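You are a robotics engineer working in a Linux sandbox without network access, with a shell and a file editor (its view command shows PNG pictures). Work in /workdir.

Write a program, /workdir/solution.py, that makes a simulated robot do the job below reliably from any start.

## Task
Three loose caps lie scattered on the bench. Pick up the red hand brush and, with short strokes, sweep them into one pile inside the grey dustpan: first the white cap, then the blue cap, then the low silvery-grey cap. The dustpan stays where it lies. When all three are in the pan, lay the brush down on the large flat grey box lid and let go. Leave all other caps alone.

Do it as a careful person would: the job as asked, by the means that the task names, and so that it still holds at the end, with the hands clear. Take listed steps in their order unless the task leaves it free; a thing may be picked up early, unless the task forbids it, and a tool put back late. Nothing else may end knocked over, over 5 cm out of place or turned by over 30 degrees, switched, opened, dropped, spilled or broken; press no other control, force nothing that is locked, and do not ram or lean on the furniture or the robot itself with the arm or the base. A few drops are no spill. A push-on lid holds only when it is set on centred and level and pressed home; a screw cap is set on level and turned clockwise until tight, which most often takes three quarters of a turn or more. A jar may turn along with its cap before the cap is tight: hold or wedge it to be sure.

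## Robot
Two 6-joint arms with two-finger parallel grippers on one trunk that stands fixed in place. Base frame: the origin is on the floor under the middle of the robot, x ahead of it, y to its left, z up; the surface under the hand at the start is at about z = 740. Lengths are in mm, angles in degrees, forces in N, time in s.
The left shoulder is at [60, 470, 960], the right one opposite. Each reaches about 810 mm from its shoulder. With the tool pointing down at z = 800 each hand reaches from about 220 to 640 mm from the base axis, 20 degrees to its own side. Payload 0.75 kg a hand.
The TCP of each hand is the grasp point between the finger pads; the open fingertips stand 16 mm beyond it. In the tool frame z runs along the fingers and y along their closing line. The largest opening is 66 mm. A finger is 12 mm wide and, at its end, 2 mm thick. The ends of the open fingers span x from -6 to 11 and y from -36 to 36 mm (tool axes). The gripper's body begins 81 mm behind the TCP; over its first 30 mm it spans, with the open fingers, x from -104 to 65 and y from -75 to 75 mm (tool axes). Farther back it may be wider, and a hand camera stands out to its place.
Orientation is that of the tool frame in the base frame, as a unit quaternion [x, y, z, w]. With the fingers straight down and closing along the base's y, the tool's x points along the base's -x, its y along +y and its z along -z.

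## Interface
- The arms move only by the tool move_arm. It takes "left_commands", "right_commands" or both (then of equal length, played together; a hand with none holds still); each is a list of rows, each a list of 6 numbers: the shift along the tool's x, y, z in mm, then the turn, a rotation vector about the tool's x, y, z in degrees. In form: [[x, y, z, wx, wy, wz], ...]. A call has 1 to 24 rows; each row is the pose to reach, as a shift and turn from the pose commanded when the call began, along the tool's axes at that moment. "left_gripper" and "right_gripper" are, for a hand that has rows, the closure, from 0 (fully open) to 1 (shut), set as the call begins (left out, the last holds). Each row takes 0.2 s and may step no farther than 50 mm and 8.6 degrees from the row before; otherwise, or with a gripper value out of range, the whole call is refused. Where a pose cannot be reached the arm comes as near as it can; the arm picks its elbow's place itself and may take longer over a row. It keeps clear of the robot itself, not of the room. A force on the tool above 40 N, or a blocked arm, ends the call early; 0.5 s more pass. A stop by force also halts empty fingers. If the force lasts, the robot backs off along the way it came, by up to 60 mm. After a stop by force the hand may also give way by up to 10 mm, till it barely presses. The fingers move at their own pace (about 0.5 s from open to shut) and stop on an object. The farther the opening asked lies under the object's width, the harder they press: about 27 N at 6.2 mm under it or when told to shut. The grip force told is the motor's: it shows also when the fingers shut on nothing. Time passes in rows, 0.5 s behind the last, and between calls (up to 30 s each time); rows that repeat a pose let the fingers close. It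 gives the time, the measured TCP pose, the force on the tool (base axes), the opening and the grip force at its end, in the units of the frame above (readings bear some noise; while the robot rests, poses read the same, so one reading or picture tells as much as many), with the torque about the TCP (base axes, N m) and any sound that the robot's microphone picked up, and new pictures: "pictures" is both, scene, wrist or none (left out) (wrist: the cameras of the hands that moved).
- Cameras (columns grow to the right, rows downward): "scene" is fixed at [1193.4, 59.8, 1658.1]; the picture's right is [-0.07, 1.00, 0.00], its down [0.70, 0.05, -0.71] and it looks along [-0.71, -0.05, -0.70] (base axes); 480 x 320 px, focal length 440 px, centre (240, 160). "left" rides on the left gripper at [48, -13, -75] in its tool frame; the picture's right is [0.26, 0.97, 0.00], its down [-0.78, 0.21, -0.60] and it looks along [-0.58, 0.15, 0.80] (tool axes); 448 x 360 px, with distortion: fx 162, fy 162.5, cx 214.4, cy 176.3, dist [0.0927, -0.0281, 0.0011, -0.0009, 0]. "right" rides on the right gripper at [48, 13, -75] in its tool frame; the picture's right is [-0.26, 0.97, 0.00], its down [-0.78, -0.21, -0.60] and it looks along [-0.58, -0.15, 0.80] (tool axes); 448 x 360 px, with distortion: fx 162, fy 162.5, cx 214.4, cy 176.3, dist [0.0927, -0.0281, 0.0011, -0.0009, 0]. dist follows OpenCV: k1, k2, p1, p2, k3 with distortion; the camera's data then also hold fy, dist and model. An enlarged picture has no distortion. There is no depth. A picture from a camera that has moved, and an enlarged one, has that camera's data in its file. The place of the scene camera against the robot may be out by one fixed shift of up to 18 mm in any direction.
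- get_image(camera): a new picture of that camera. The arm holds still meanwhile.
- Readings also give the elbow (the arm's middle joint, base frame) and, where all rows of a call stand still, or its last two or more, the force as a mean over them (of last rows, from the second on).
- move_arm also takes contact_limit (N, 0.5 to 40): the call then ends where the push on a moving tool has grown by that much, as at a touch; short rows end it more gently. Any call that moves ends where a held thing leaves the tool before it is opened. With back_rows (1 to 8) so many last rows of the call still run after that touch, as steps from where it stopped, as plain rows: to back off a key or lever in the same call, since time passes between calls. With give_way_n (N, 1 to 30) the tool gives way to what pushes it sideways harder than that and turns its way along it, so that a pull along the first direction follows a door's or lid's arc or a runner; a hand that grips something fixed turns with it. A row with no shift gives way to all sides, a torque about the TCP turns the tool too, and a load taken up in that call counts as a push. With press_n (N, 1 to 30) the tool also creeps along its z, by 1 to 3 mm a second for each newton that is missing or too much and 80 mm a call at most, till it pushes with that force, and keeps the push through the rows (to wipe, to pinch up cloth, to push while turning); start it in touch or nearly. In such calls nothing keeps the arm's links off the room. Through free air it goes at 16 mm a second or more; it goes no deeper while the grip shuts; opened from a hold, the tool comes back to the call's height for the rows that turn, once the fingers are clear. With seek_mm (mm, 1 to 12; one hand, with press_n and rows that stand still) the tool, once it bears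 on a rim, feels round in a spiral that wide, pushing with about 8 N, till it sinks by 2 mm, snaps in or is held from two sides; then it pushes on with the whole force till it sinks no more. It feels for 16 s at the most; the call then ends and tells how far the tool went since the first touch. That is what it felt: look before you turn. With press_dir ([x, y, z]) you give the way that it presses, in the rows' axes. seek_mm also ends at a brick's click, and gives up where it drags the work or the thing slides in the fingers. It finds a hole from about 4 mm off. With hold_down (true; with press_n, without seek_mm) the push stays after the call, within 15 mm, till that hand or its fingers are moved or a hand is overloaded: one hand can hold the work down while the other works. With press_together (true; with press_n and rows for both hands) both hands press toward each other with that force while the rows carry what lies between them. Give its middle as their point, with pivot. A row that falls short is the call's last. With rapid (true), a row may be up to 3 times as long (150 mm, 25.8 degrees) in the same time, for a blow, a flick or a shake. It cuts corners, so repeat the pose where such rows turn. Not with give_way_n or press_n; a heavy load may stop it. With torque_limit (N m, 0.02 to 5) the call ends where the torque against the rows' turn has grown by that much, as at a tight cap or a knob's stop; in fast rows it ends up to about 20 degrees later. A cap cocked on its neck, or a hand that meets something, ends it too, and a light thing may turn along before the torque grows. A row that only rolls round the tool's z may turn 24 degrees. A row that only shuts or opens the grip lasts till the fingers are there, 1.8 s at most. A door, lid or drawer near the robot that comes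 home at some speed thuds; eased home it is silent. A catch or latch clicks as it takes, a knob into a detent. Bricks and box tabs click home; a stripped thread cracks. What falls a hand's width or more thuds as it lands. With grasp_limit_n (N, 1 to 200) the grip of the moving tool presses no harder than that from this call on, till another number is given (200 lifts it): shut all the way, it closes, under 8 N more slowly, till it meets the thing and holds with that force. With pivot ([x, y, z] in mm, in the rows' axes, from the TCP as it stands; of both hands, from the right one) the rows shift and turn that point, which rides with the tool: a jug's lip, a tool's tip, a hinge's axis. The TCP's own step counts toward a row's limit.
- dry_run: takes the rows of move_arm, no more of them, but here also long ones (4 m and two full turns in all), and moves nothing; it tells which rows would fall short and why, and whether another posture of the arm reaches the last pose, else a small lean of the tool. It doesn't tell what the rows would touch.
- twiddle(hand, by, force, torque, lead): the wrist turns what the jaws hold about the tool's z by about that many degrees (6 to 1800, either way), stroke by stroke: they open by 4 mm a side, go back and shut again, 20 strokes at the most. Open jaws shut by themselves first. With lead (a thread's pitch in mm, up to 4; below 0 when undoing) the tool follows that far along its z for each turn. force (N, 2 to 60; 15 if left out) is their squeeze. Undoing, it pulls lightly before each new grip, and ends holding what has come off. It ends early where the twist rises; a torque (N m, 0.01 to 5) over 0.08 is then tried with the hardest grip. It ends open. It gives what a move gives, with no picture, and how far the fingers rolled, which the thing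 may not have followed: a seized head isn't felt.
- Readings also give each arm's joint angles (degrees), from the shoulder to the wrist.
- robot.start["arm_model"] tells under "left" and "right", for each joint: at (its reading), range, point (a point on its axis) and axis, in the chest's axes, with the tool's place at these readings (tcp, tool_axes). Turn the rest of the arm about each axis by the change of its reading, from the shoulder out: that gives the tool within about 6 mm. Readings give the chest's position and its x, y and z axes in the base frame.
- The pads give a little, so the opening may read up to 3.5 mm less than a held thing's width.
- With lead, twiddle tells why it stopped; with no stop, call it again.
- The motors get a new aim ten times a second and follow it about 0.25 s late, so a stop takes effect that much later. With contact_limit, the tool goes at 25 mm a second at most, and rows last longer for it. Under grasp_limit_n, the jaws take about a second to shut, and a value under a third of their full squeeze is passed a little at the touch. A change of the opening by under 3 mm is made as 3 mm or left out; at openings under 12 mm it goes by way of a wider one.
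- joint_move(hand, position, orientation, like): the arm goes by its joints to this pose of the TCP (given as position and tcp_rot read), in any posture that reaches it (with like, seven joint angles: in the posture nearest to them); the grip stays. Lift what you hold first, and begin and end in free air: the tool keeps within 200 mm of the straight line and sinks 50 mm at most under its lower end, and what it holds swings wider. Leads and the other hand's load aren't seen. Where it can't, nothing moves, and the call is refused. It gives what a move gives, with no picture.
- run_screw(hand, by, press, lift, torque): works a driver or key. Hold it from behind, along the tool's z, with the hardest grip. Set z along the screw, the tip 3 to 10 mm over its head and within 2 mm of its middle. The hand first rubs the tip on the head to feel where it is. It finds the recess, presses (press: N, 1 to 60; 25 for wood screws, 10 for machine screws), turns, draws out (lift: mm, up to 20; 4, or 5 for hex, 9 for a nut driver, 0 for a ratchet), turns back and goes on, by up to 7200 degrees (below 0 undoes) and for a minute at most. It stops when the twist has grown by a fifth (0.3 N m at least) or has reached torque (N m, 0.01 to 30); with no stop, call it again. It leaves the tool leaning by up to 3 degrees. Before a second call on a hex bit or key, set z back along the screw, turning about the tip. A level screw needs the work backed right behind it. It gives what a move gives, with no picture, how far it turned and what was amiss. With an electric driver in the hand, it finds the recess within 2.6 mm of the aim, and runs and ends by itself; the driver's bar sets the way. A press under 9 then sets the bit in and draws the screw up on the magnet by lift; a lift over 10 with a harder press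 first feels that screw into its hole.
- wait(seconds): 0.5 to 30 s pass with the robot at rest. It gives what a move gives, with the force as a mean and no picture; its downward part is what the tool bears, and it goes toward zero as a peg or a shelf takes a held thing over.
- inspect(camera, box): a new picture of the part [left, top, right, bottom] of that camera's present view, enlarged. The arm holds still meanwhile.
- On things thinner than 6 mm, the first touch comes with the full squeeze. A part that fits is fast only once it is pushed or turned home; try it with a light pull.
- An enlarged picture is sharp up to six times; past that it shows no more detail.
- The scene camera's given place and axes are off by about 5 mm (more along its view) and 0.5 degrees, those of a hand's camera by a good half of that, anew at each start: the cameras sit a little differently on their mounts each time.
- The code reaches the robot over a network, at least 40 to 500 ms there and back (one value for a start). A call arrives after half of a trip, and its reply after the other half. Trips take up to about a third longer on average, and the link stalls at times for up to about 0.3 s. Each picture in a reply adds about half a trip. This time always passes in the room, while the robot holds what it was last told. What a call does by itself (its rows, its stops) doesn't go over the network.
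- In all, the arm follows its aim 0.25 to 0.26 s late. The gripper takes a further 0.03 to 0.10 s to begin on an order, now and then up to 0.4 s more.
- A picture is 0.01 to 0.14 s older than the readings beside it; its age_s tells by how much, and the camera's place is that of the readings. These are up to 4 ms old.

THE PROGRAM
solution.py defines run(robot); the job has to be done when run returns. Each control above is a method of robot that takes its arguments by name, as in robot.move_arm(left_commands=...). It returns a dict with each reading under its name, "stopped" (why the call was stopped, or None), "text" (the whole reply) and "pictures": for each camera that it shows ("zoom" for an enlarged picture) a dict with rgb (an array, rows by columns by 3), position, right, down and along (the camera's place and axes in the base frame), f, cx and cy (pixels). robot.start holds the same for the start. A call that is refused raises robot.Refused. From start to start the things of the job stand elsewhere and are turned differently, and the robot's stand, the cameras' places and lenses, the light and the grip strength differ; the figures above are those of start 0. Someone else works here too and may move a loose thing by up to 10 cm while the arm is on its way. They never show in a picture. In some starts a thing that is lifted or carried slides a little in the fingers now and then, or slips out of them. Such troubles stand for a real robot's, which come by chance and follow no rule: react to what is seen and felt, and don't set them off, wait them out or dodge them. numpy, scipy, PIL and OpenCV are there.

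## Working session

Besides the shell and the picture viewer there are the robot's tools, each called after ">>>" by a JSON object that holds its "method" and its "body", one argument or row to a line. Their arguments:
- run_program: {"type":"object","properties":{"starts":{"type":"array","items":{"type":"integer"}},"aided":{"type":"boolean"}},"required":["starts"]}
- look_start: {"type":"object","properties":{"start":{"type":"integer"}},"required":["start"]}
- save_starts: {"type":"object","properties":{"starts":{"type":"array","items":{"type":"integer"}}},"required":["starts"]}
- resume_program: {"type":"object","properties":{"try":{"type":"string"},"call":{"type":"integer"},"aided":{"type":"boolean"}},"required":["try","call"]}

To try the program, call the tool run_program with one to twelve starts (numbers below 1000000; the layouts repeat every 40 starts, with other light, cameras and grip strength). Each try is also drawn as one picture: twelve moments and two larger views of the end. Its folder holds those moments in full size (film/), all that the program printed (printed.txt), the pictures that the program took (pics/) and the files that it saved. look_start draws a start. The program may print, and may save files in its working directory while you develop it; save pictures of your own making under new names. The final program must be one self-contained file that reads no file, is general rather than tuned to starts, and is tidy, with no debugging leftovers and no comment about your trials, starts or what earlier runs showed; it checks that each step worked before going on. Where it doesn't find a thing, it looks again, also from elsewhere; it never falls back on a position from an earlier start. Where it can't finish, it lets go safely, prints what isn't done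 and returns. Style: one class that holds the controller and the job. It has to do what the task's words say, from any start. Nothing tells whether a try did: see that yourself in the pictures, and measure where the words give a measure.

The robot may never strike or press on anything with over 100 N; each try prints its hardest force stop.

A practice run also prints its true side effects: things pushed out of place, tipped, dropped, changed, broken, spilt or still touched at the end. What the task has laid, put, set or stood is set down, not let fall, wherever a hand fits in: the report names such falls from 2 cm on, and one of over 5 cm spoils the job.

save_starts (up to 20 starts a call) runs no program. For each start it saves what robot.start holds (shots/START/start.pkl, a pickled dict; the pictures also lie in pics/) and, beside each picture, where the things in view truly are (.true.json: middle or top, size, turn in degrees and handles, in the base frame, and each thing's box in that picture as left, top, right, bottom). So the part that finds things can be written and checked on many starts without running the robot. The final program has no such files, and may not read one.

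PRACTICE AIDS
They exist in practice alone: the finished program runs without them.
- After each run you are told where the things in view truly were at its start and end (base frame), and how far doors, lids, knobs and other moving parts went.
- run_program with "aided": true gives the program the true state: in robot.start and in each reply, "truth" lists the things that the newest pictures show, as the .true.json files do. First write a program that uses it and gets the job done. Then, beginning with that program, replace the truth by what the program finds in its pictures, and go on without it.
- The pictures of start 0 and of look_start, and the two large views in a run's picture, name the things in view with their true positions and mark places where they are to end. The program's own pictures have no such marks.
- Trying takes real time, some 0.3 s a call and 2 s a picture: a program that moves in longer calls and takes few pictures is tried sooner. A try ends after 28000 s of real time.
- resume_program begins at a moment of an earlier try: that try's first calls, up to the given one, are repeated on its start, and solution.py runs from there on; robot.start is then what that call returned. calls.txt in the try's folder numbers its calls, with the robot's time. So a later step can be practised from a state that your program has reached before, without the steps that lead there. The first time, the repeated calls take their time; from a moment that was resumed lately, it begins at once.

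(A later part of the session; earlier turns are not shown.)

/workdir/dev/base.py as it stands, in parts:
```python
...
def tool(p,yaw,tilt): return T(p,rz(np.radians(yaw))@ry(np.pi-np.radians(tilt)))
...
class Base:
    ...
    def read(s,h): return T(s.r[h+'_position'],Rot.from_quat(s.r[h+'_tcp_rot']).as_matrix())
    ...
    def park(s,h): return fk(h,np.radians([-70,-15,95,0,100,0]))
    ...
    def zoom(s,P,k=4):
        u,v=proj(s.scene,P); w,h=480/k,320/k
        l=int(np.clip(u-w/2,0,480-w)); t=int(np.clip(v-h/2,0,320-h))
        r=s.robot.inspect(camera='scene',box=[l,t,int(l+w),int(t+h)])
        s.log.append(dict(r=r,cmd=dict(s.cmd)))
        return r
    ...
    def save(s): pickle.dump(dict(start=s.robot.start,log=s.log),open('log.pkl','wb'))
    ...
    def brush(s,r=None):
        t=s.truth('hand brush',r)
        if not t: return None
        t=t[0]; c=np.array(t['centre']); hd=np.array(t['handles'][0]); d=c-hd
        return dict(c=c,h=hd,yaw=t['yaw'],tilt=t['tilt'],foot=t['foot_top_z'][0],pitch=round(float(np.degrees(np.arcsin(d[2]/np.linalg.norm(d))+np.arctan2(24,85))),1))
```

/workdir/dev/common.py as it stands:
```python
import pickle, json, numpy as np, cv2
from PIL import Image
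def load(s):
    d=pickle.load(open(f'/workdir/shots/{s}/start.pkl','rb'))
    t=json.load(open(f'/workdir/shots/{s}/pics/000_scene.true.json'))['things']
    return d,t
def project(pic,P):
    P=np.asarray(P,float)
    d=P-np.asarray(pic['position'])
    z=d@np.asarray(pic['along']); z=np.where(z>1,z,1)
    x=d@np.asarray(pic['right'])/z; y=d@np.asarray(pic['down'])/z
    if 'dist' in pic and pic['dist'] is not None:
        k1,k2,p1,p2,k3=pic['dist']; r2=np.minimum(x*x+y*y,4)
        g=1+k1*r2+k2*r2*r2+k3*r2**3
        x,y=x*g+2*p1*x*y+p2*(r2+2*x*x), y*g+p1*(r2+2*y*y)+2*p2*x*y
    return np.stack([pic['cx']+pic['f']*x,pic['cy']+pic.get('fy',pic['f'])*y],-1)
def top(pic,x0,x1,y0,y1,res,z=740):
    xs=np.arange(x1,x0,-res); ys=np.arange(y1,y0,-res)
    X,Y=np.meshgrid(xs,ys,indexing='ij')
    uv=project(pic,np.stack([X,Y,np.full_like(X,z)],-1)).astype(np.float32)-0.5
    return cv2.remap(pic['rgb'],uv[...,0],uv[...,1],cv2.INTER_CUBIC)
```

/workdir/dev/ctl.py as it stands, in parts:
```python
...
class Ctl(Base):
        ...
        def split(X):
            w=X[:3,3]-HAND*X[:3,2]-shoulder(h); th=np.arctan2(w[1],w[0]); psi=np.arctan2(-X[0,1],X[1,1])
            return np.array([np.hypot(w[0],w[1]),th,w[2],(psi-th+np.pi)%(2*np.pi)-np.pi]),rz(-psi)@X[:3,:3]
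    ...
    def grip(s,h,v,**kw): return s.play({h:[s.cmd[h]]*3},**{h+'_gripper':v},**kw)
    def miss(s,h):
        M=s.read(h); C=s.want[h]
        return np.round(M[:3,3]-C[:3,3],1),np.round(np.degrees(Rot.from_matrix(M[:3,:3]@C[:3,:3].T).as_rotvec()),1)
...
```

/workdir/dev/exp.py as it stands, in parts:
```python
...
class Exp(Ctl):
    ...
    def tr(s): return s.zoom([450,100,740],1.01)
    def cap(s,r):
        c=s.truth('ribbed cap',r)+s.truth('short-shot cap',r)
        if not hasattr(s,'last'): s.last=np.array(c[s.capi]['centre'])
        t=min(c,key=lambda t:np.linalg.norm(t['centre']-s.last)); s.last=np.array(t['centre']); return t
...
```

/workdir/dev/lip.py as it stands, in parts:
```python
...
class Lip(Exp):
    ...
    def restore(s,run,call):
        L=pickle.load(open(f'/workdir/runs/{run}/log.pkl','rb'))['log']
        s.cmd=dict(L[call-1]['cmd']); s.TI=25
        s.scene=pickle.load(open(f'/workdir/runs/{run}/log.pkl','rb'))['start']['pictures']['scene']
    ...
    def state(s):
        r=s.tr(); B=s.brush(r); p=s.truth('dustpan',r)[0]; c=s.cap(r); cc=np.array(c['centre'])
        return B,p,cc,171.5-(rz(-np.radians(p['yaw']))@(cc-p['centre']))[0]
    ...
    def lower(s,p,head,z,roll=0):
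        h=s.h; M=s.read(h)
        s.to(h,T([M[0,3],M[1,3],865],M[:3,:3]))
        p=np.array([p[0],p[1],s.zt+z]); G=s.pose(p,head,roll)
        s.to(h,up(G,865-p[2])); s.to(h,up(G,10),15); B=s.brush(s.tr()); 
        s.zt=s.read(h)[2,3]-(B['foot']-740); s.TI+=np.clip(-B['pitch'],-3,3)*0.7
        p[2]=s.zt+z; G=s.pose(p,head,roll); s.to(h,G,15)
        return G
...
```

```bash
cd /workdir; cat >> dev/lip.py <<'E'
    def pecks(s,pat,z=5,gap=20,roll=0,n=5,tag=''):
        h=s.h; B,p,c,lip=s.state(); a=p['yaw']+180; d=uv(a); head=a-90
        if lip>-33-gap:
            G=s.lower(c+d*57-uv(head)*40,head,11)
            s.to(h,T(G[:3,3]-d*(15+lip+29+gap+12),G[:3,:3]),20)
            B,p,c,lip=s.state()
        G=s.lower(c-d*(55-55*np.sin(np.radians(roll)))-uv(head)*40,head,z,roll)
        B,p,c,lip=s.state()
        G=T(G[:3,3]+d*(12-29-gap-lip),G[:3,:3]); s.to(h,G,12); B,p,c,lip=s.state()
        G=T(G[:3,3]+d*(-29-lip),G[:3,:3]); out=f'{tag}{pat} z{z} roll{roll} gap{-29-lip:.0f} foot{B["foot"]:.0f}:'
        at=lambda x:T(G[:3,3]+d*x,G[:3,:3])
        for i in range(n):
            s.to(h,at(pat[0]),30)
            s.go({h:[at(x) for x in pat[1:]]},rapid=True)
            B1,p1,c1,lip=s.state(); out+=f' ({lip:.0f},{np.linalg.norm(np.subtract(p1["centre"],p["centre"])):.0f})'; p=p1
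            if lip>-24 and s.cap(s.log[-1]['r'])['tilt']<13: out+=' OK'; break
        print(out)
        return np.array(p1['centre'])
E
cat > solution.py <<'E'
import sys; sys.path.insert(0,'/workdir/dev')
from lip import *
def run(robot):
    b=Lip(robot); b.restore('018_start3',42); b.TI=20; b.last=np.array([439,70,753.]); b.zt=790
    for pat in ([-55,12],[-55,18],[-55,10,-55],[-55,20,-55],[-55,30,-55],[-55,40,-55],[-55,50,-55]):
        p=b.pecks(pat,gap=15,n=4)
        if p[1]>450 or b.r['stopped']: break
    b.save()
E
```

```text
(no output)
```

>>> {"method": "resume_program", "body": {
  "try": "018_start3",
  "call": 42,
  "aided": true
}}

```text
start 3: the program ran to its end; ended at 225 s after 159 calls; force stops 0; side effects: hand brush is still touched; picture: runs/020_start3/film.png
truly, at the start (base frame, mm): hand brush middle [240.0, -185.0, 779.0], turned -80.0 degrees; ribbed cap middle [566.0, -104.0, 753.0], turned 4.0 degrees; dustpan middle [425.0, 294.0, 772.0], turned -91.0 degrees; ribbed cap middle [337.0, -46.0, 753.0], turned 156.0 degrees; short-shot cap middle [269.0, 49.0, 748.0], turned -76.0 degrees; packing box lid middle [540.0, -340.0, 749.0], turned -90.0 degrees
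truly, at the end (base frame, mm): hand brush middle [369.0, -7.0, 790.0], turned 1.0 degrees; ribbed cap middle [566.0, -104.0, 753.0], turned 4.0 degrees; dustpan middle [425.0, 302.0, 772.0], turned -91.0 degrees; ribbed cap middle [439.0, 116.0, 754.0], turned 164.0 degrees; packing box lid middle [540.0, -340.0, 749.0], turned -90.0 degrees
[-55, 12] z5 roll0 gap13 foot741: (-26,0) (-17,1) OK
[-55, 18] z5 roll0 gap14 foot741: (-12,0) OK
[-55, 10, -55] z5 roll0 gap12 foot743: (-41,0) (-41,0) (-41,0) (-41,0)
[-55, 20, -55] z5 roll0 gap12 foot741: (-39,0) (-34,0) (-34,0) (-34,0)
[-55, 30, -55] z5 roll0 gap12 foot742: (-29,0) (-29,0) (-29,0) (-29,0)
[-55, 40, -55] z5 roll0 gap13 foot741: (-16,0) OK
[-55, 50, -55] z5 roll0 gap11 foot742: (-29,7) (-14,0) OK
```

```bash
cd /workdir; sed -i 's/(55-55\*np.sin(np.radians(roll)))/(55+42*np.sin(np.radians(roll)))/' dev/lip.py
cat > solution.py <<'E'
import sys; sys.path.insert(0,'/workdir/dev')
from lip import *
def run(robot):
    b=Lip(robot); b.restore('018_start3',42); b.TI=20; b.last=np.array([439,70,753.]); b.zt=790
    for k in range(4):
      for z,roll in ((3,0),(10,0),(5,15),(5,-15)):
        p=b.pecks([-50,18],z=z,roll=roll,gap=15,n=4)
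        if p[1]>450 or b.r['stopped']: return
    b.save()
E
```

```text
(no output)
```

>>> {"method": "resume_program", "body": {
  "try": "018_start3",
  "call": 42,
  "aided": true
}}

```text
start 3: the program ran to its end; ended at 390 s after 318 calls; force stops 0; side effects: hand brush is still touched; picture: runs/021_start3/film.png
truly, at the start (base frame, mm): hand brush middle [240.0, -185.0, 779.0], turned -80.0 degrees; ribbed cap middle [566.0, -104.0, 753.0], turned 4.0 degrees; dustpan middle [425.0, 294.0, 772.0], turned -91.0 degrees; ribbed cap middle [337.0, -46.0, 753.0], turned 156.0 degrees; short-shot cap middle [269.0, 49.0, 748.0], turned -76.0 degrees; packing box lid middle [540.0, -340.0, 749.0], turned -90.0 degrees
truly, at the end (base frame, mm): hand brush middle [360.0, 106.0, 786.0], turned 1.0 degrees; ribbed cap middle [566.0, -104.0, 753.0], turned 4.0 degrees; dustpan middle [423.0, 326.0, 772.0], turned -90.0 degrees; ribbed cap middle [424.0, 144.0, 755.0], turned 174.0 degrees; short-shot cap middle [269.0, 49.0, 748.0], turned -76.0 degrees; packing box lid middle [540.0, -340.0, 749.0], turned -90.0 degrees
[-50, 18] z3 roll0 gap14 foot740: (-11,0) OK
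[-50, 18] z10 roll0 gap14 foot748: (-26,5) (-17,0) OK
[-50, 18] z5 roll15 gap11 foot740: (-12,0) OK
[-50, 18] z5 roll-15 gap9 foot741: (-11,0) OK
[-50, 18] z3 roll0 gap13 foot743: (-11,0) OK
[-50, 18] z10 roll0 gap13 foot747: (-8,0) OK
[-50, 18] z5 roll15 gap11 foot742: (-28,10) (-28,0) (-22,0) OK
[-50, 18] z5 roll-15 gap10 foot741: (-12,0) OK
[-50, 18] z3 roll0 gap12 foot741: (-14,0) OK
[-50, 18] z10 roll0 gap12 foot747: (-26,5) (-18,0) OK
[-50, 18] z5 roll15 gap14 foot743: (-10,0) OK
[-50, 18] z5 roll-15 gap10 foot742: (-22,3) (-12,0) OK
[-50, 18] z3 roll0 gap12 foot742: (-10,0) OK
[-50, 18] z10 roll0 gap12 foot747: (-10,0) OK
[-50, 18] z5 roll15 gap12 foot742: (-28,8) (-18,0) OK
[-50, 18] z5 roll-15 gap8 foot741: (-22,1) (-10,0) OK
```

```bash
cd /workdir; cat > solution.py <<'E'
import sys; sys.path.insert(0,'/workdir/dev')
from lip import *
def run(robot):
    b=Lip(robot); b.restore('018_start3',42); b.TI=20; b.last=np.array([439,70,753.]); b.zt=790; h='left'
    G=b.lower([400,5],0,6); b.to(h,G,pictures='wrist')
    for k in range(7):
        G=up(G,-3); b.to(h,G); b.bias[h]*=0.0 if k==-1 else 1; B=b.brush(b.tr()); print('press',G[2,3],b.r['left_position'][2],b.cmd[h][2,3].round(1),b.r['left_wrist_force'],B['foot'],B['c'][2],B['pitch'])
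    G=up(G,70); b.to(h,G,pictures='wrist'); b.to(h,T(G[:3,3]+[0,140,0],G[:3,:3]),pictures='wrist'); b.to(h,T(G[:3,3]+[0,170,30],G[:3,:3]),pictures='wrist')
    for z,v in ((6,12),(2,12),(-2,12),(2,30),(-2,30),(-5,30)):
        b.pecks([-50,16],z=z,gap=15,n=4)
        G=b.read(h); G=T([G[0,3],G[1,3],b.zt+z],b.want[h][:3,:3])
        o=''
        for k in range(3):
            G=T(G[:3,3]+[0,38,0],G[:3,:3]); b.to(h,G,v); B,p,c,lip=b.state(); o+=f" | lip {lip:.0f} capz {c[2]:.0f} foot {B['foot']:.0f} pitch {B['pitch']} pan {p['centre'][1]:.0f}"
        print(o)
        if p['centre'][1]>450: break
    b.save()
E
```

```text
(no output)
```

>>> {"method": "resume_program", "body": {
  "try": "018_start3",
  "call": 42,
  "aided": true
}}

```text
start 3: the program ran to its end; ended at 235 s after 166 calls; force stops 0; side effects: hand brush is still touched; hand brush/tuft1 is still touched; picture: runs/022_start3/film.png
truly, at the start (base frame, mm): hand brush middle [240.0, -185.0, 779.0], turned -80.0 degrees; ribbed cap middle [566.0, -104.0, 753.0], turned 4.0 degrees; dustpan middle [425.0, 294.0, 772.0], turned -91.0 degrees; ribbed cap middle [337.0, -46.0, 753.0], turned 156.0 degrees; short-shot cap middle [269.0, 49.0, 748.0], turned -76.0 degrees; packing box lid middle [540.0, -340.0, 749.0], turned -90.0 degrees
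truly, at the end (base frame, mm): hand brush middle [341.0, 189.0, 781.0], turned 0.0 degrees; ribbed cap middle [566.0, -104.0, 753.0], turned 4.0 degrees; dustpan middle [428.0, 326.0, 772.0], turned -92.0 degrees; ribbed cap middle [402.0, 221.0, 759.0], turned -143.0 degrees; short-shot cap middle [269.0, 49.0, 748.0], turned -76.0 degrees; packing box lid middle [540.0, -340.0, 749.0], turned -90.0 degrees
press 793.0 791.0 801.0 [1.1, -3.3, 1.7] 741.0 781.0 0.0
press 790.0 790.5 804.3 [-11.7, 20.3, 0.8] 741.0 780.0 -0.8
press 787.0 788.6 796.1 [-2.5, 4.3, 6.0] 740.0 779.0 0.0
press 784.0 788.8 793.9 [-6.3, 9.5, 6.9] 740.0 779.0 0.0
press 781.0 788.8 790.0 [-10.1, 13.9, 10.7] 740.0 779.0 0.0
press 778.0 788.6 781.0 [-7.2, 7.5, 16.3] 740.0 779.0 0.0
press 775.0 788.7 774.0 [-2.6, -2.8, 20.3] 740.0 779.0 0.0
[-50, 16] z6 roll0 gap13 foot744: (-12,0) OK
 | lip 26 capz 758 foot 747 pitch -0.6 pan 294 | lip 64 capz 759 foot 747 pitch 0.0 pan 294 | lip 101 capz 757 foot 748 pitch 0.0 pan 294
[-50, 16] z2 roll0 gap13 foot740: (-13,0) OK
 | lip 22 capz 757 foot 742 pitch 0.6 pan 294 | lip 61 capz 759 foot 742 pitch 0.6 pan 294 | lip 99 capz 757 foot 744 pitch 0.6 pan 294
[-50, 16] z-2 roll0 gap14 foot740: (-14,0) OK
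 | lip 23 capz 757 foot 740 pitch 0.0 pan 294 | lip 54 capz 759 foot 742 pitch 0.0 pan 294 | lip 105 capz 757 foot 743 pitch 0.6 pan 295
[-50, 16] z2 roll0 gap13 foot740: (-12,0) OK
 | lip 24 capz 758 foot 741 pitch 0.0 pan 296 | lip 63 capz 759 foot 743 pitch 0.6 pan 296 | lip 99 capz 757 foot 743 pitch 0.6 pan 296
[-50, 16] z-2 roll0 gap16 foot740: (-13,0) OK
 | lip 26 capz 758 foot 740 pitch 0.0 pan 296 | lip 56 capz 759 foot 741 pitch 0.6 pan 296 | lip 83 capz 757 foot 743 pitch 0.8 pan 302
[-50, 16] z-5 roll0 gap17 foot740: (-14,0) OK
 | lip 19 capz 757 foot 738 pitch 0.6 pan 302 | lip 52 capz 760 foot 740 pitch 0.6 pan 302 | lip 66 capz 759 foot 740 pitch 0.6 pan 326
```

```bash
cd /workdir; ls runs/022_start3/pics | grep left.png; python3 - <<'E'
import glob
from PIL import Image
fs=sorted(glob.glob('/workdir/runs/022_start3/pics/*left.png'))[-4:]
M=Image.new('RGB',(896,720))
for k,f in enumerate(fs): M.paste(Image.open(f),((k%2)*448,(k//2)*360))
M.save('/workdir/pics/z.png')
E
```

```text
062_left.png
079_left.png
080_left.png
082_left.png
```

View /workdir/pics/z.png

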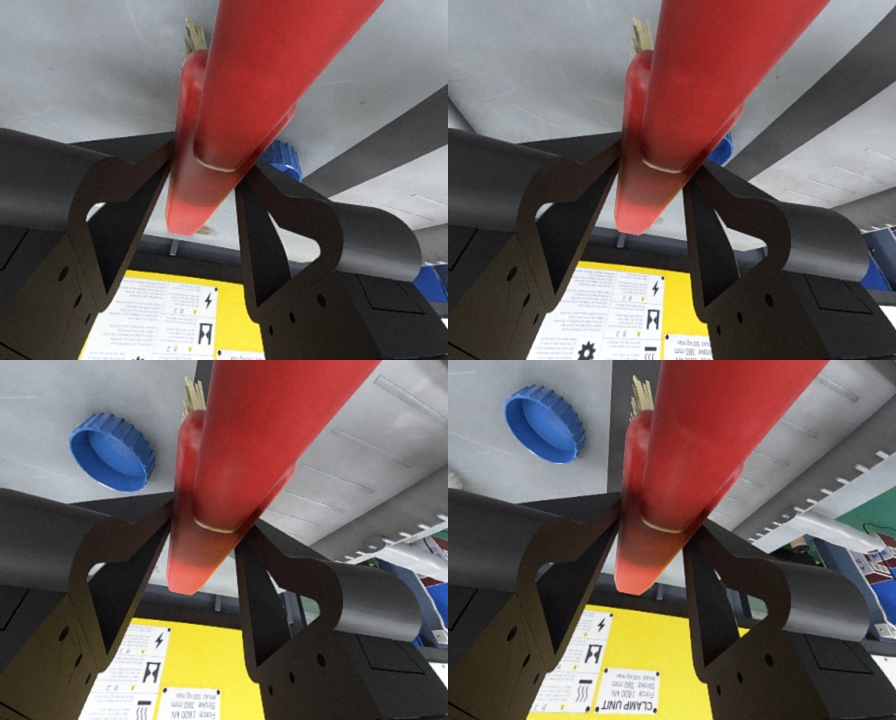

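```bash
cd /workdir; cat > solution.py <<'E'
import sys; sys.path.insert(0,'/workdir/dev')
from lip import *
def run(robot):
    b=Lip(robot); h='left'; b.go({'right':b.arc('right',b.park('right'))}); out=[]
    b.fly(h,tool([380,300,900],0,20)); first=True
    for y in (100,330,470):
      for yaw in (0,45,90,135,-45,-90,-135):
        rad=np.degrees(np.arctan2(y-470,300))
        P=[tool([380,y,880],rad+yaw/2,20),tool([420,y,789],yaw,20)]+[tool([x,y,789],yaw,20) for x in range(380,160,-10)]
        I=np.linalg.inv(b.cmd[h]); rows=[[float(x) for x in np.r_[(I@M)[:3,3],np.degrees(Rot.from_matrix((I@M)[:3,:3]).as_rotvec())]] for M in P]
        r=robot.dry_run(left_commands=rows); out.append((y,yaw,r))
        if first: print(r); first=False
    pickle.dump(out,open('dry.pkl','wb'))
E
```

```text
(no output)
```

>>> {"method": "run_program", "body": {
  "starts": [3],
  "aided": true
}}

```text
start 3: the program ran to its end; ended at 12 s after 24 calls; force stops 0; side effects: none; picture: runs/023_start3/film.png
truly, at the start (base frame, mm): hand brush middle [240.0, -185.0, 779.0], turned -80.0 degrees; ribbed cap middle [566.0, -104.0, 753.0], turned 4.0 degrees; dustpan middle [425.0, 294.0, 772.0], turned -91.0 degrees; ribbed cap middle [337.0, -46.0, 753.0], turned 156.0 degrees; short-shot cap middle [269.0, 49.0, 748.0], turned -76.0 degrees; packing box lid middle [540.0, -340.0, 749.0], turned -90.0 degrees
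truly, at the end (base frame, mm): hand brush middle [240.0, -185.0, 779.0], turned -80.0 degrees; ribbed cap middle [566.0, -104.0, 753.0], turned 4.0 degrees; dustpan middle [425.0, 294.0, 772.0], turned -91.0 degrees; ribbed cap middle [337.0, -46.0, 753.0], turned 156.0 degrees; short-shot cap middle [269.0, 49.0, 748.0], turned -76.0 degrees; packing box lid middle [540.0, -340.0, 749.0], turned -90.0 degrees
{'stopped': None, 'text': "left hand would fall short: row 16, 17, 18, 19, 20, 21, 22, 23, 24 (row 16: the arm would meet the robot's body; short by 5.0 mm and 0.0 degrees; no clear posture reaches the last pose from here)", 'left hand would fall short': "row 16, 17, 18, 19, 20, 21, 22, 23, 24 (row 16: the arm would meet the robot's body; short by 5.0 mm and 0.0 degrees; no clear posture reaches the last pose from here)", 'truth': [{'name': 'hand brush', 'centre': [240.0, -185.0, 779.0], 'size': [284.0, 36.0, 78.0], 'yaw': -80.0, 'tilt': 0, 'foot_top_z': [740.0, 818.0], 'handles': [[226.0, -102.0, 803.0]]}, {'name': 'ribbed cap', 'centre': [566.0, -104.0, 753.0], 'size': [58.0, 58.0, 26.0], 'yaw': 4.0, 'tilt': 0, 'foot_top_z': [740.0, 766.0]}, {'name': 'dustpan', 'centre': [425.0, 294.0, 772.0], 'size': [343.0, 245.0, 64.0], 'yaw': -91.0, 'tilt': 0, 'foot_top_z': [740.0, 804.0], 'handles': [[428.0, 412.0, 789.0]]}, {'name': 'ribbed cap', 'centre': [337.0, -46.0, 753.0], 'size': [58.0, 58.0, 26.0], 'yaw': 156.0, 'tilt': 0, 'foot_top_z': [740.0, 766.0]}, {'name': 'short-shot cap', 'centre': [269.0, 49.0, 748.0], 'size': [58.0, 58.0, 17.0], 'yaw': -76.0, 'tilt': 0, 'foot_top_z': [740.0, 757.0]}, {'name': 'packing box lid', 'centre': [540.0, -340.0, 749.0], 'size': [318.0, 238.0, 18.0], 'yaw': -90.0, 'tilt': 0, 'foot_top_z': [740.0, 758.0]}], 'pictures': {}}
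```

```bash
cd /workdir; python3 - <<'E'
import pickle,re
for y,yaw,r in pickle.load(open('runs/023_start3/dry.pkl','rb')):
    t=r['text']; m=re.search(r'row ([\d, ]+) \(row (\d+): ([^;]*); short by ([\d.]+)',t)
    if m:
        rows=[int(x) for x in m.group(1).split(',')]; ok=[380-10*(i-3) for i in range(3,25) if i not in rows]
        print(y,yaw,'ok x',(min(ok),max(ok)) if ok else None,m.group(2),m.group(3),m.group(4))
    else: print(y,yaw,t[:100])
E
```

```text
100 0 ok x (260, 380) 16 the arm would meet the robot's body 5.0
100 45 ok x (250, 380) 17 the arm would meet the robot's body 11.0
100 90 ok x (240, 380) 18 the arm would meet the robot's body 9.0
100 135 ok x None 2 joint 6 at its end (1 is at the shoulder) 5.0
100 -45 ok x (250, 380) 17 the arm would meet the robot's body 12.0
100 -90 ok x (240, 380) 18 the arm would meet the robot's body 9.0
100 -135 ok x (230, 380) 19 the arm would meet the robot's body 5.0
330 0 ok x (260, 380) 16 the arm would meet the robot's body 5.0
330 45 ok x (250, 380) 17 the arm would meet the robot's body 12.0
330 90 ok x (240, 380) 18 the arm would meet the robot's body 9.0
330 135 ok x (230, 380) 19 joint 6 at its end (1 is at the shoulder) 12.0
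330 -45 ok x (250, 380) 17 the arm would meet the robot's body 12.0
330 -90 ok x (240, 380) 18 the arm would meet the robot's body 9.0
330 -135 ok x (230, 380) 19 the arm would meet the robot's body 6.0
470 0 ok x (260, 380) 16 the arm would meet the robot's body 8.0
470 45 ok x (260, 380) 16 the arm would meet the robot's body 8.0
470 90 ok x (250, 380) 17 the arm would meet the robot's body 6.0
470 135 ok x (230, 380) 19 the arm would meet the robot's body 6.0
470 -45 ok x (260, 380) 16 the arm would meet the robot's body 5.0
470 -90 ok x (250, 380) 17 the arm would meet the robot's body 8.0
470 -135 ok x (230, 380) 19 the arm would meet the robot's body 6.0
```

View /workdir/pics/t0.png

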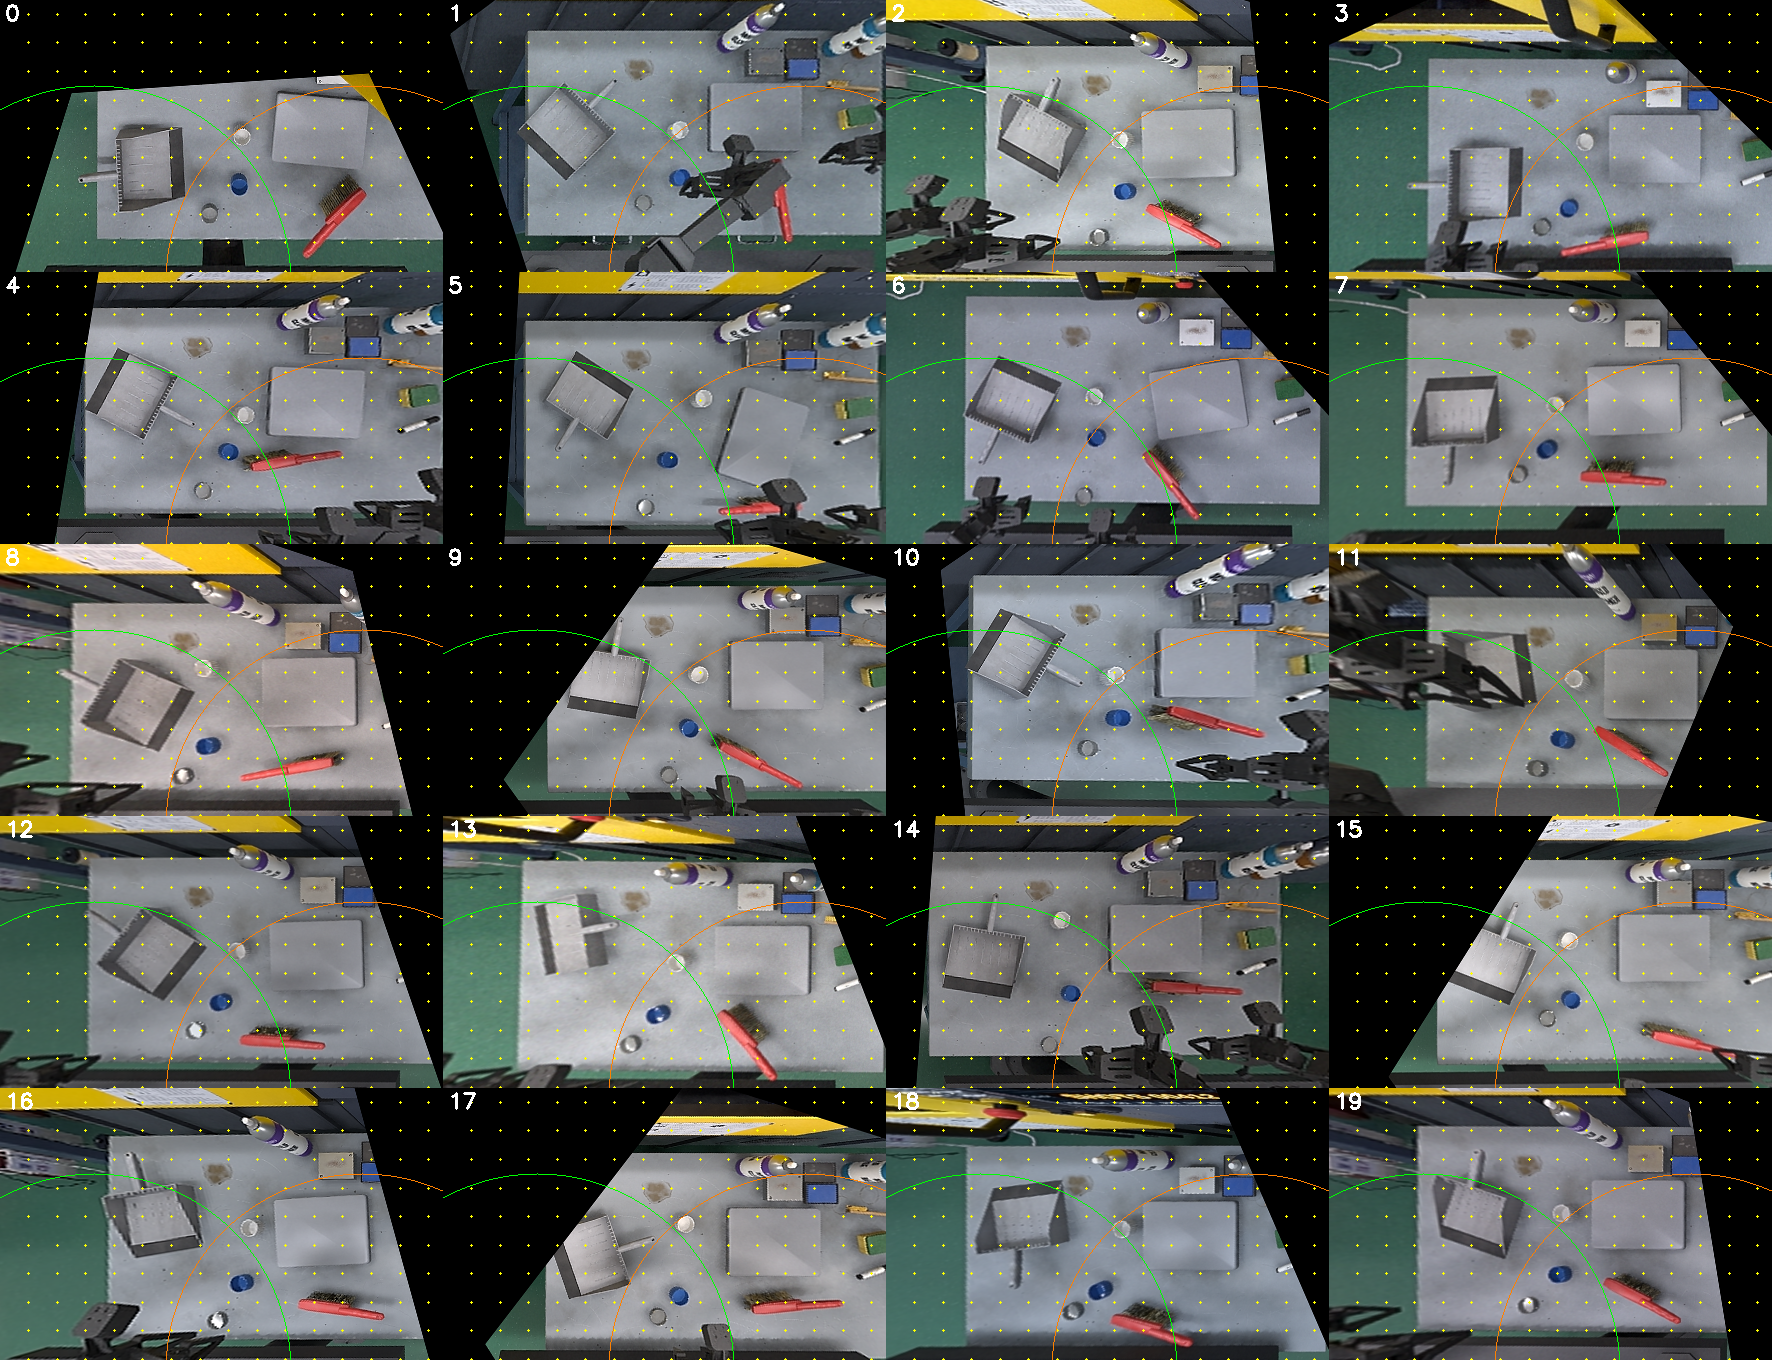

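View /workdir/pics/t1.png

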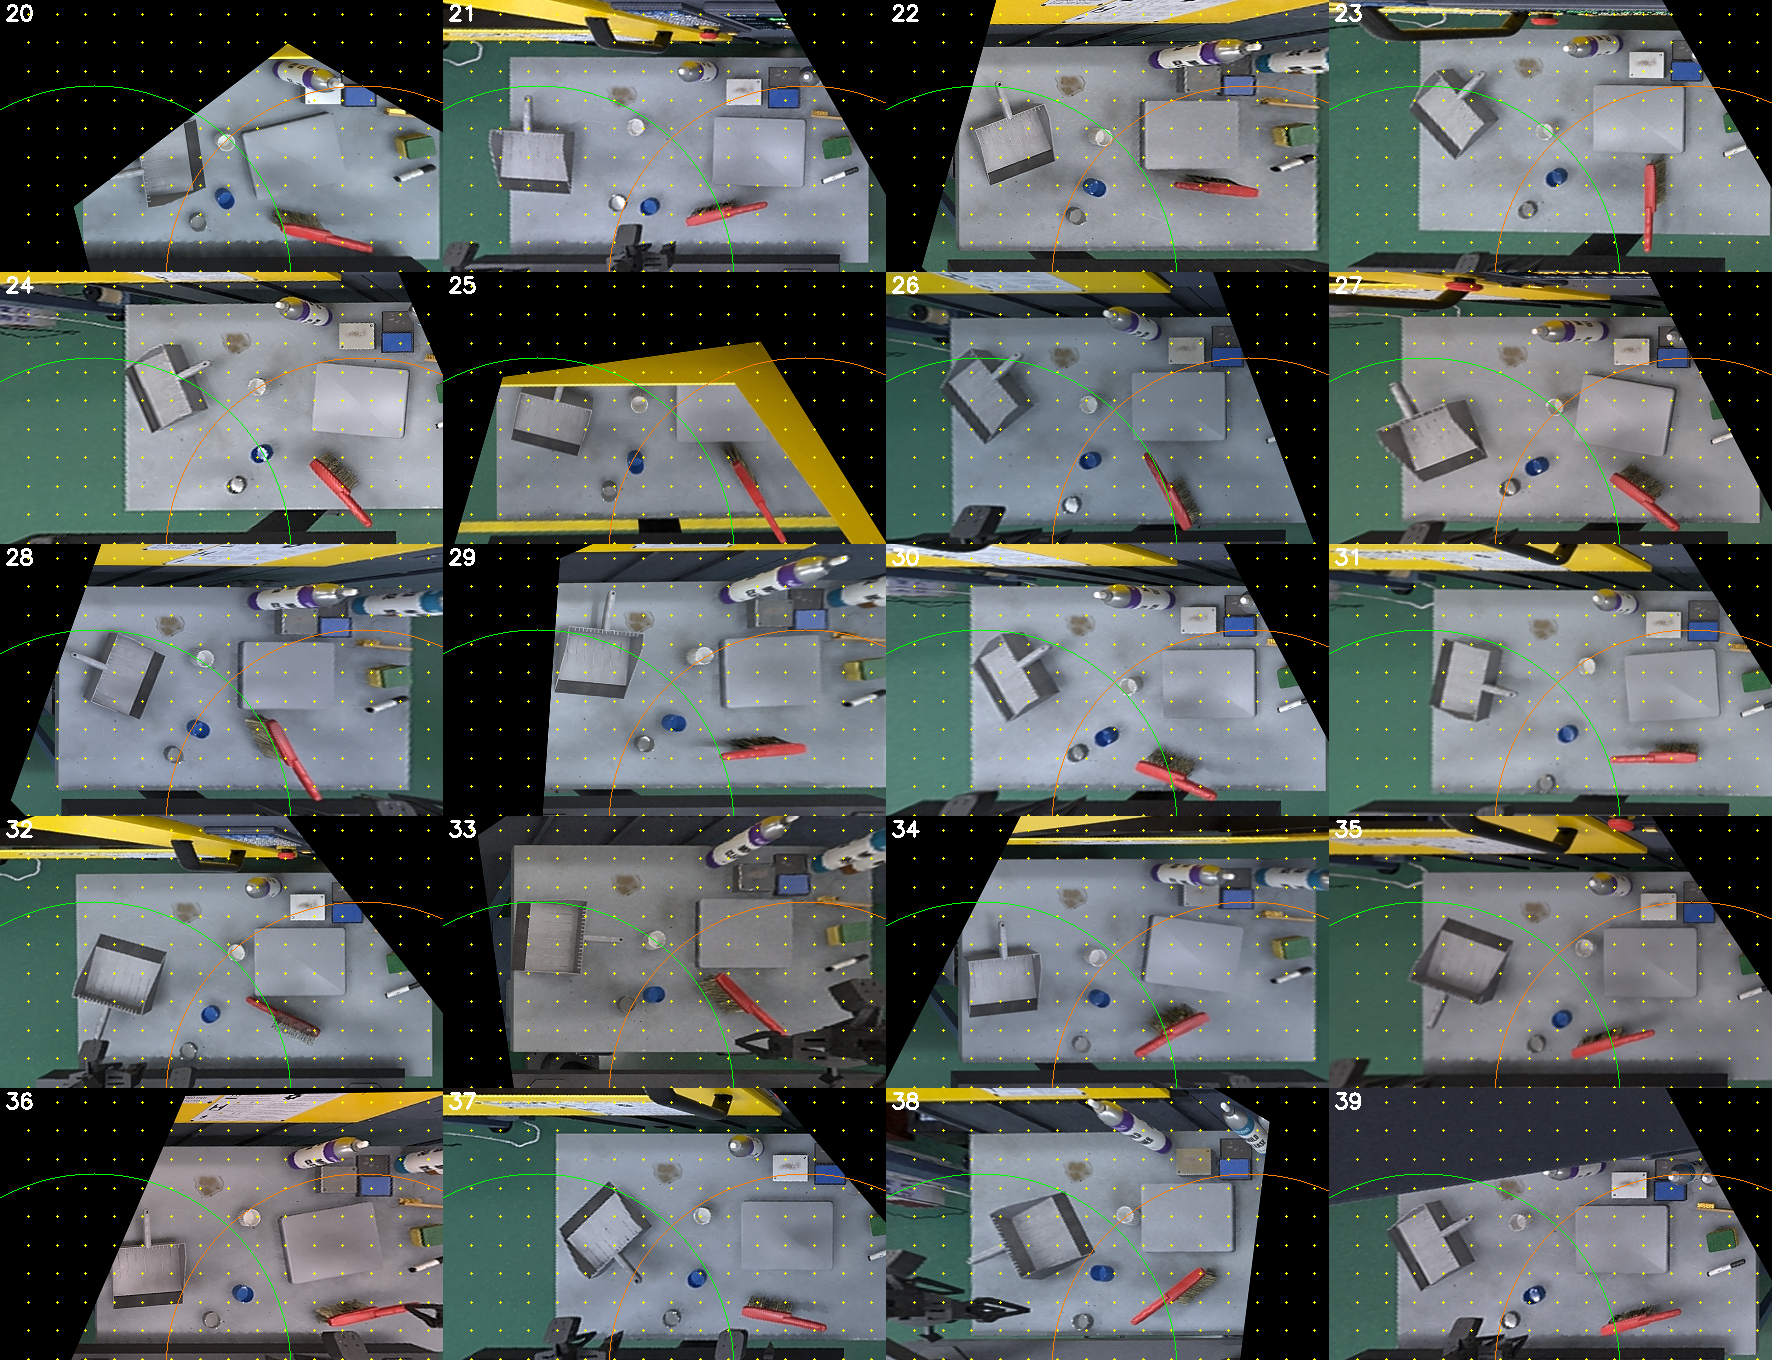

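```bash
cd /workdir; cat dev/tops.py
```

```text
from common import *
for k in range(2):
    tiles=[]
    for s in range(k*20,k*20+20):
        d,t=load(s); res=3.5
        im=top(d['pictures']['scene'],100,1050,-750,800,res).copy()
        px=lambda x,y:(int((800-y)/res),int((1050-x)/res))
        for x in range(100,1050,100):
            for y in range(-700,800,100): cv2.circle(im,px(x,y),1,(255,255,0),-1)
        for sy,c in((470,(0,255,0)),(-470,(255,128,0))): cv2.circle(im,px(60,sy),int(690/res),c,1)
        cv2.putText(im,str(s),(5,20),0,0.7,(255,255,255),2)
        tiles.append(im)
    Image.fromarray(np.vstack([np.hstack(tiles[i*4:i*4+4]) for i in range(5)])).save(f'/workdir/pics/t{k}.png')
for s in range(40):
    d,t=load(s)
    print(s,[(x['name'],x['centre'],x['handles']) for x in t if 'size' not in x])
```

```bash
cd /workdir; cat > solution.py <<'E'
import sys; sys.path.insert(0,'/workdir/dev')
from lip import *
def run(robot):
    b=Lip(robot); b.restore('018_start3',32); h='left'
    def show(n,**kw):
        B=b.brush(b.tr()); print(n,'pitch',B['pitch'],'tilt',B['tilt'],'foot',B['foot'],'rel',rz(-np.radians(B['yaw']))@(b.read(h)[:3,3]-B['c']),'w',b.r['left_gripper_width'],'F',b.r['left_wrist_force'],'miss',b.miss(h)[0]); return B
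    for off,ti,z in((-10,25,788),(-10,34,790),(-45,25,792),(-45,38,796)):
        B=b.brush(b.tr()); yaw=B['yaw']; p=B['c']+uv(yaw)*off; p[2]=z; print('==',off,ti,z)
        G=tool(p,yaw,ti); b.fly(h,up(G,90)); b.to(h,up(G,20)); b.to(h,G,10); show('at'); b.grip(h,1.0); show('shut')
        b.to(h,up(G,70),pictures='wrist'); show('up')
        H=tool(p+[30,120,70],yaw+30,ti); b.fly(h,H,pictures='wrist'); b.zoom(H[:3,3]+[0,0,20],3.5); show('moved'); b.fly(h,up(G,70)); 
        b.to(h,up(G,15)); b.to(h,up(G,-4),8); show('down'); b.to(h,G); b.grip(h,0.38 if off>-30 else 0.55); b.grip(h,0); b.to(h,up(G,90)); B=show('free')
        if B['tilt']>20: break
    b.save()
E
python3 - <<'E'
import pickle,numpy as np
L=pickle.load(open('/workdir/runs/018_start3/log.pkl','rb'))['log']
for i,l in enumerate(L[27:37],28):
    r=l['r']; print(i,r.get('time_s'),r.get('left_position'),r.get('right_position'))
E
```

```text
28 44.8 [152.1, 728.9, 1125.4] [380.6, -58.3, 892.8]
29 None None None
30 49.9 [151.8, 728.4, 1126.1] [362.5, -649.2, 1046.7]
31 52.4 [151.7, 728.3, 1126.3] [153.6, -728.2, 1120.0]
32 None None None
33 53.7 [151.7, 728.3, 1126.4] [154.2, -728.9, 1118.6]
34 58.4 [525.8, 470.2, 995.9] [154.0, -728.6, 1118.3]
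35 62.2 [378.2, -62.5, 887.2] [154.0, -728.6, 1118.1]
36 64.0 [376.9, -64.4, 784.2] [153.7, -728.7, 1118.2]
37 65.0 [379.3, -67.3, 787.7] [153.7, -728.7, 1118.2]
```

>>> {"method": "resume_program", "body": {
  "try": "018_start3",
  "call": 32,
  "aided": true
}}

```text
start 3: the program ran to its end; ended at 146 s after 85 calls; force stops 0; side effects: none; picture: runs/024_start3/film.png
truly, at the start (base frame, mm): hand brush middle [240.0, -185.0, 779.0], turned -80.0 degrees; ribbed cap middle [566.0, -104.0, 753.0], turned 4.0 degrees; dustpan middle [425.0, 294.0, 772.0], turned -91.0 degrees; ribbed cap middle [337.0, -46.0, 753.0], turned 156.0 degrees; short-shot cap middle [269.0, 49.0, 748.0], turned -76.0 degrees; packing box lid middle [540.0, -340.0, 749.0], turned -90.0 degrees
truly, at the end (base frame, mm): hand brush middle [375.0, -40.0, 779.0], turned -48.0 degrees; ribbed cap middle [566.0, -104.0, 753.0], turned 4.0 degrees; dustpan middle [425.0, 294.0, 772.0], turned -91.0 degrees; ribbed cap middle [439.0, 70.0, 753.0], turned 156.0 degrees; short-shot cap middle [269.0, 49.0, 748.0], turned -76.0 degrees; packing box lid middle [540.0, -340.0, 749.0], turned -90.0 degrees
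== -10 25 788
at pitch -0.0 tilt 0 foot 740.0 rel [-12.  -1.   8.] w 65.5 F [1.0, -3.9, 5.2] miss [-2.  1. -2.]
shut pitch -0.0 tilt 0 foot 740.0 rel [-12.  -2.   7.] w 33.1 F [-0.1, 0.0, 7.3] miss [-2.  1. -2.]
up pitch -1.3 tilt 1 foot 802.0 rel [-12.  -1.   7.] w 33.1 F [0.1, 0.1, -11.3] miss [-1.  2. -8.]
moved pitch -1.3 tilt 1 foot 806.0 rel [-12.  -3.   8.] w 33.1 F [11.1, -16.3, -7.4] miss [-0.  0. -2.]
down pitch 0.1 tilt 0 foot 740.0 rel [-12.  -2.   8.] w 33.1 F [-9.6, 14.8, 4.6] miss [ 1. -1.  3.]
free pitch 0.1 tilt 0 foot 740.0 rel [-12.  -3. 100.] w 65.9 F [2.2, -6.1, -7.7] miss [-0. -1.  0.]
== -10 34 790
at pitch 0.1 tilt 0 foot 740.0 rel [-10.  -2.  11.] w 65.9 F [-7.2, 12.7, 5.9] miss [-1. -1.  0.]
shut pitch 0.1 tilt 1 foot 740.0 rel [-9. -3. 11.] w 34.7 F [-4.8, 7.4, 4.6] miss [-0. -1. -0.]
up pitch -1.4 tilt 2 foot 801.0 rel [-9. -3. 10.] w 34.7 F [-0.7, 1.3, -11.1] miss [ 1. -1. -6.]
moved pitch -1.4 tilt 2 foot 802.0 rel [-9. -4. 11.] w 34.7 F [9.1, -14.8, -10.4] miss [-2.  2. -5.]
down pitch -0.0 tilt 2 foot 740.0 rel [-9. -3. 11.] w 34.7 F [-7.5, 12.8, 8.2] miss [ 1. -2.  4.]
free pitch -0.0 tilt 0 foot 740.0 rel [ -9.  -4. 101.] w 65.9 F [0.2, 0.1, -8.6] miss [ 0. -1. -0.]
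== -45 25 792
at pitch -0.0 tilt 0 foot 740.0 rel [-45.   1.  12.] w 65.9 F [1.6, -1.2, 5.8] miss [ 1.  0. -1.]
shut pitch 0.0 tilt 0 foot 739.0 rel [-45.  -2.  11.] w 19.5 F [2.2, -5.1, 6.0] miss [ 0.  0. -2.]
up pitch -9.9 tilt 10 foot 775.0 rel [-41.  -1.  17.] w 19.1 F [-0.1, 0.0, -12.2] miss [-1.  0. -7.]
moved pitch -9.6 tilt 10 foot 778.0 rel [-42.  -2.  18.] w 19.1 F [9.7, -14.2, -9.1] miss [ 1.  1. -3.]
down pitch -0.1 tilt 0 foot 740.0 rel [-44.  -2.  11.] w 19.1 F [-5.4, 6.4, 9.1] miss [-0.  0.  2.]
free pitch -0.1 tilt 0 foot 740.0 rel [-48.  -1. 102.] w 65.9 F [0.5, 0.2, -9.4] miss [ 1.  0. -1.]
== -45 38 796
at pitch -0.1 tilt 0 foot 740.0 rel [-42.  -1.  18.] w 65.9 F [-3.5, 4.9, 7.1] miss [ 1. -3.  2.]
shut pitch 0.0 tilt 1 foot 740.0 rel [-42.  -4.  19.] w 21.4 F [-2.1, 1.8, 4.8] miss [ 0. -4.  2.]
up pitch -3.5 tilt 3 foot 793.0 rel [-40.  -3.  22.] w 21.4 F [-0.4, -0.1, -12.6] miss [-0.  1. -6.]
moved pitch -2.0 tilt 2 foot 797.0 rel [-41.  -3.  20.] w 21.4 F [9.2, -13.3, -9.7] miss [ 1. -0. -4.]
down pitch 0.0 tilt 1 foot 740.0 rel [-41.  -3.  19.] w 21.4 F [-6.1, 10.9, 9.1] miss [-0. -3.  6.]
free pitch 0.0 tilt 0 foot 740.0 rel [-45.  -0. 108.] w 65.9 F [-0.7, -0.2, -8.3] miss [ 2. -1.  1.]
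```

```bash
cd /workdir; python3 - <<'E'
import glob,json
from PIL import Image
fs=sorted(glob.glob('/workdir/runs/024_start3/pics/*_left.png'))[-8:][1::2]
zs=[f for f in sorted(glob.glob('/workdir/runs/024_start3/pics/*_zoom.png')) if json.load(open(f[:-3]+'json'))['f']>800]
print(fs,zs)
M=Image.new('RGB',(480*4,680))
for k,f in enumerate(fs): M.paste(Image.open(f),(k*480,0))
for k,f in enumerate(zs[-4:]): M.paste(Image.open(f),(k*480,360))
M.save('/workdir/pics/z.png')
E
```

```text
['/workdir/runs/024_start3/pics/055_left.png', '/workdir/runs/024_start3/pics/080_left.png', '/workdir/runs/024_start3/pics/104_left.png', '/workdir/runs/024_start3/pics/129_left.png'] ['/workdir/runs/024_start3/pics/057_zoom.png', '/workdir/runs/024_start3/pics/081_zoom.png', '/workdir/runs/024_start3/pics/106_zoom.png', '/workdir/runs/024_start3/pics/130_zoom.png']
```

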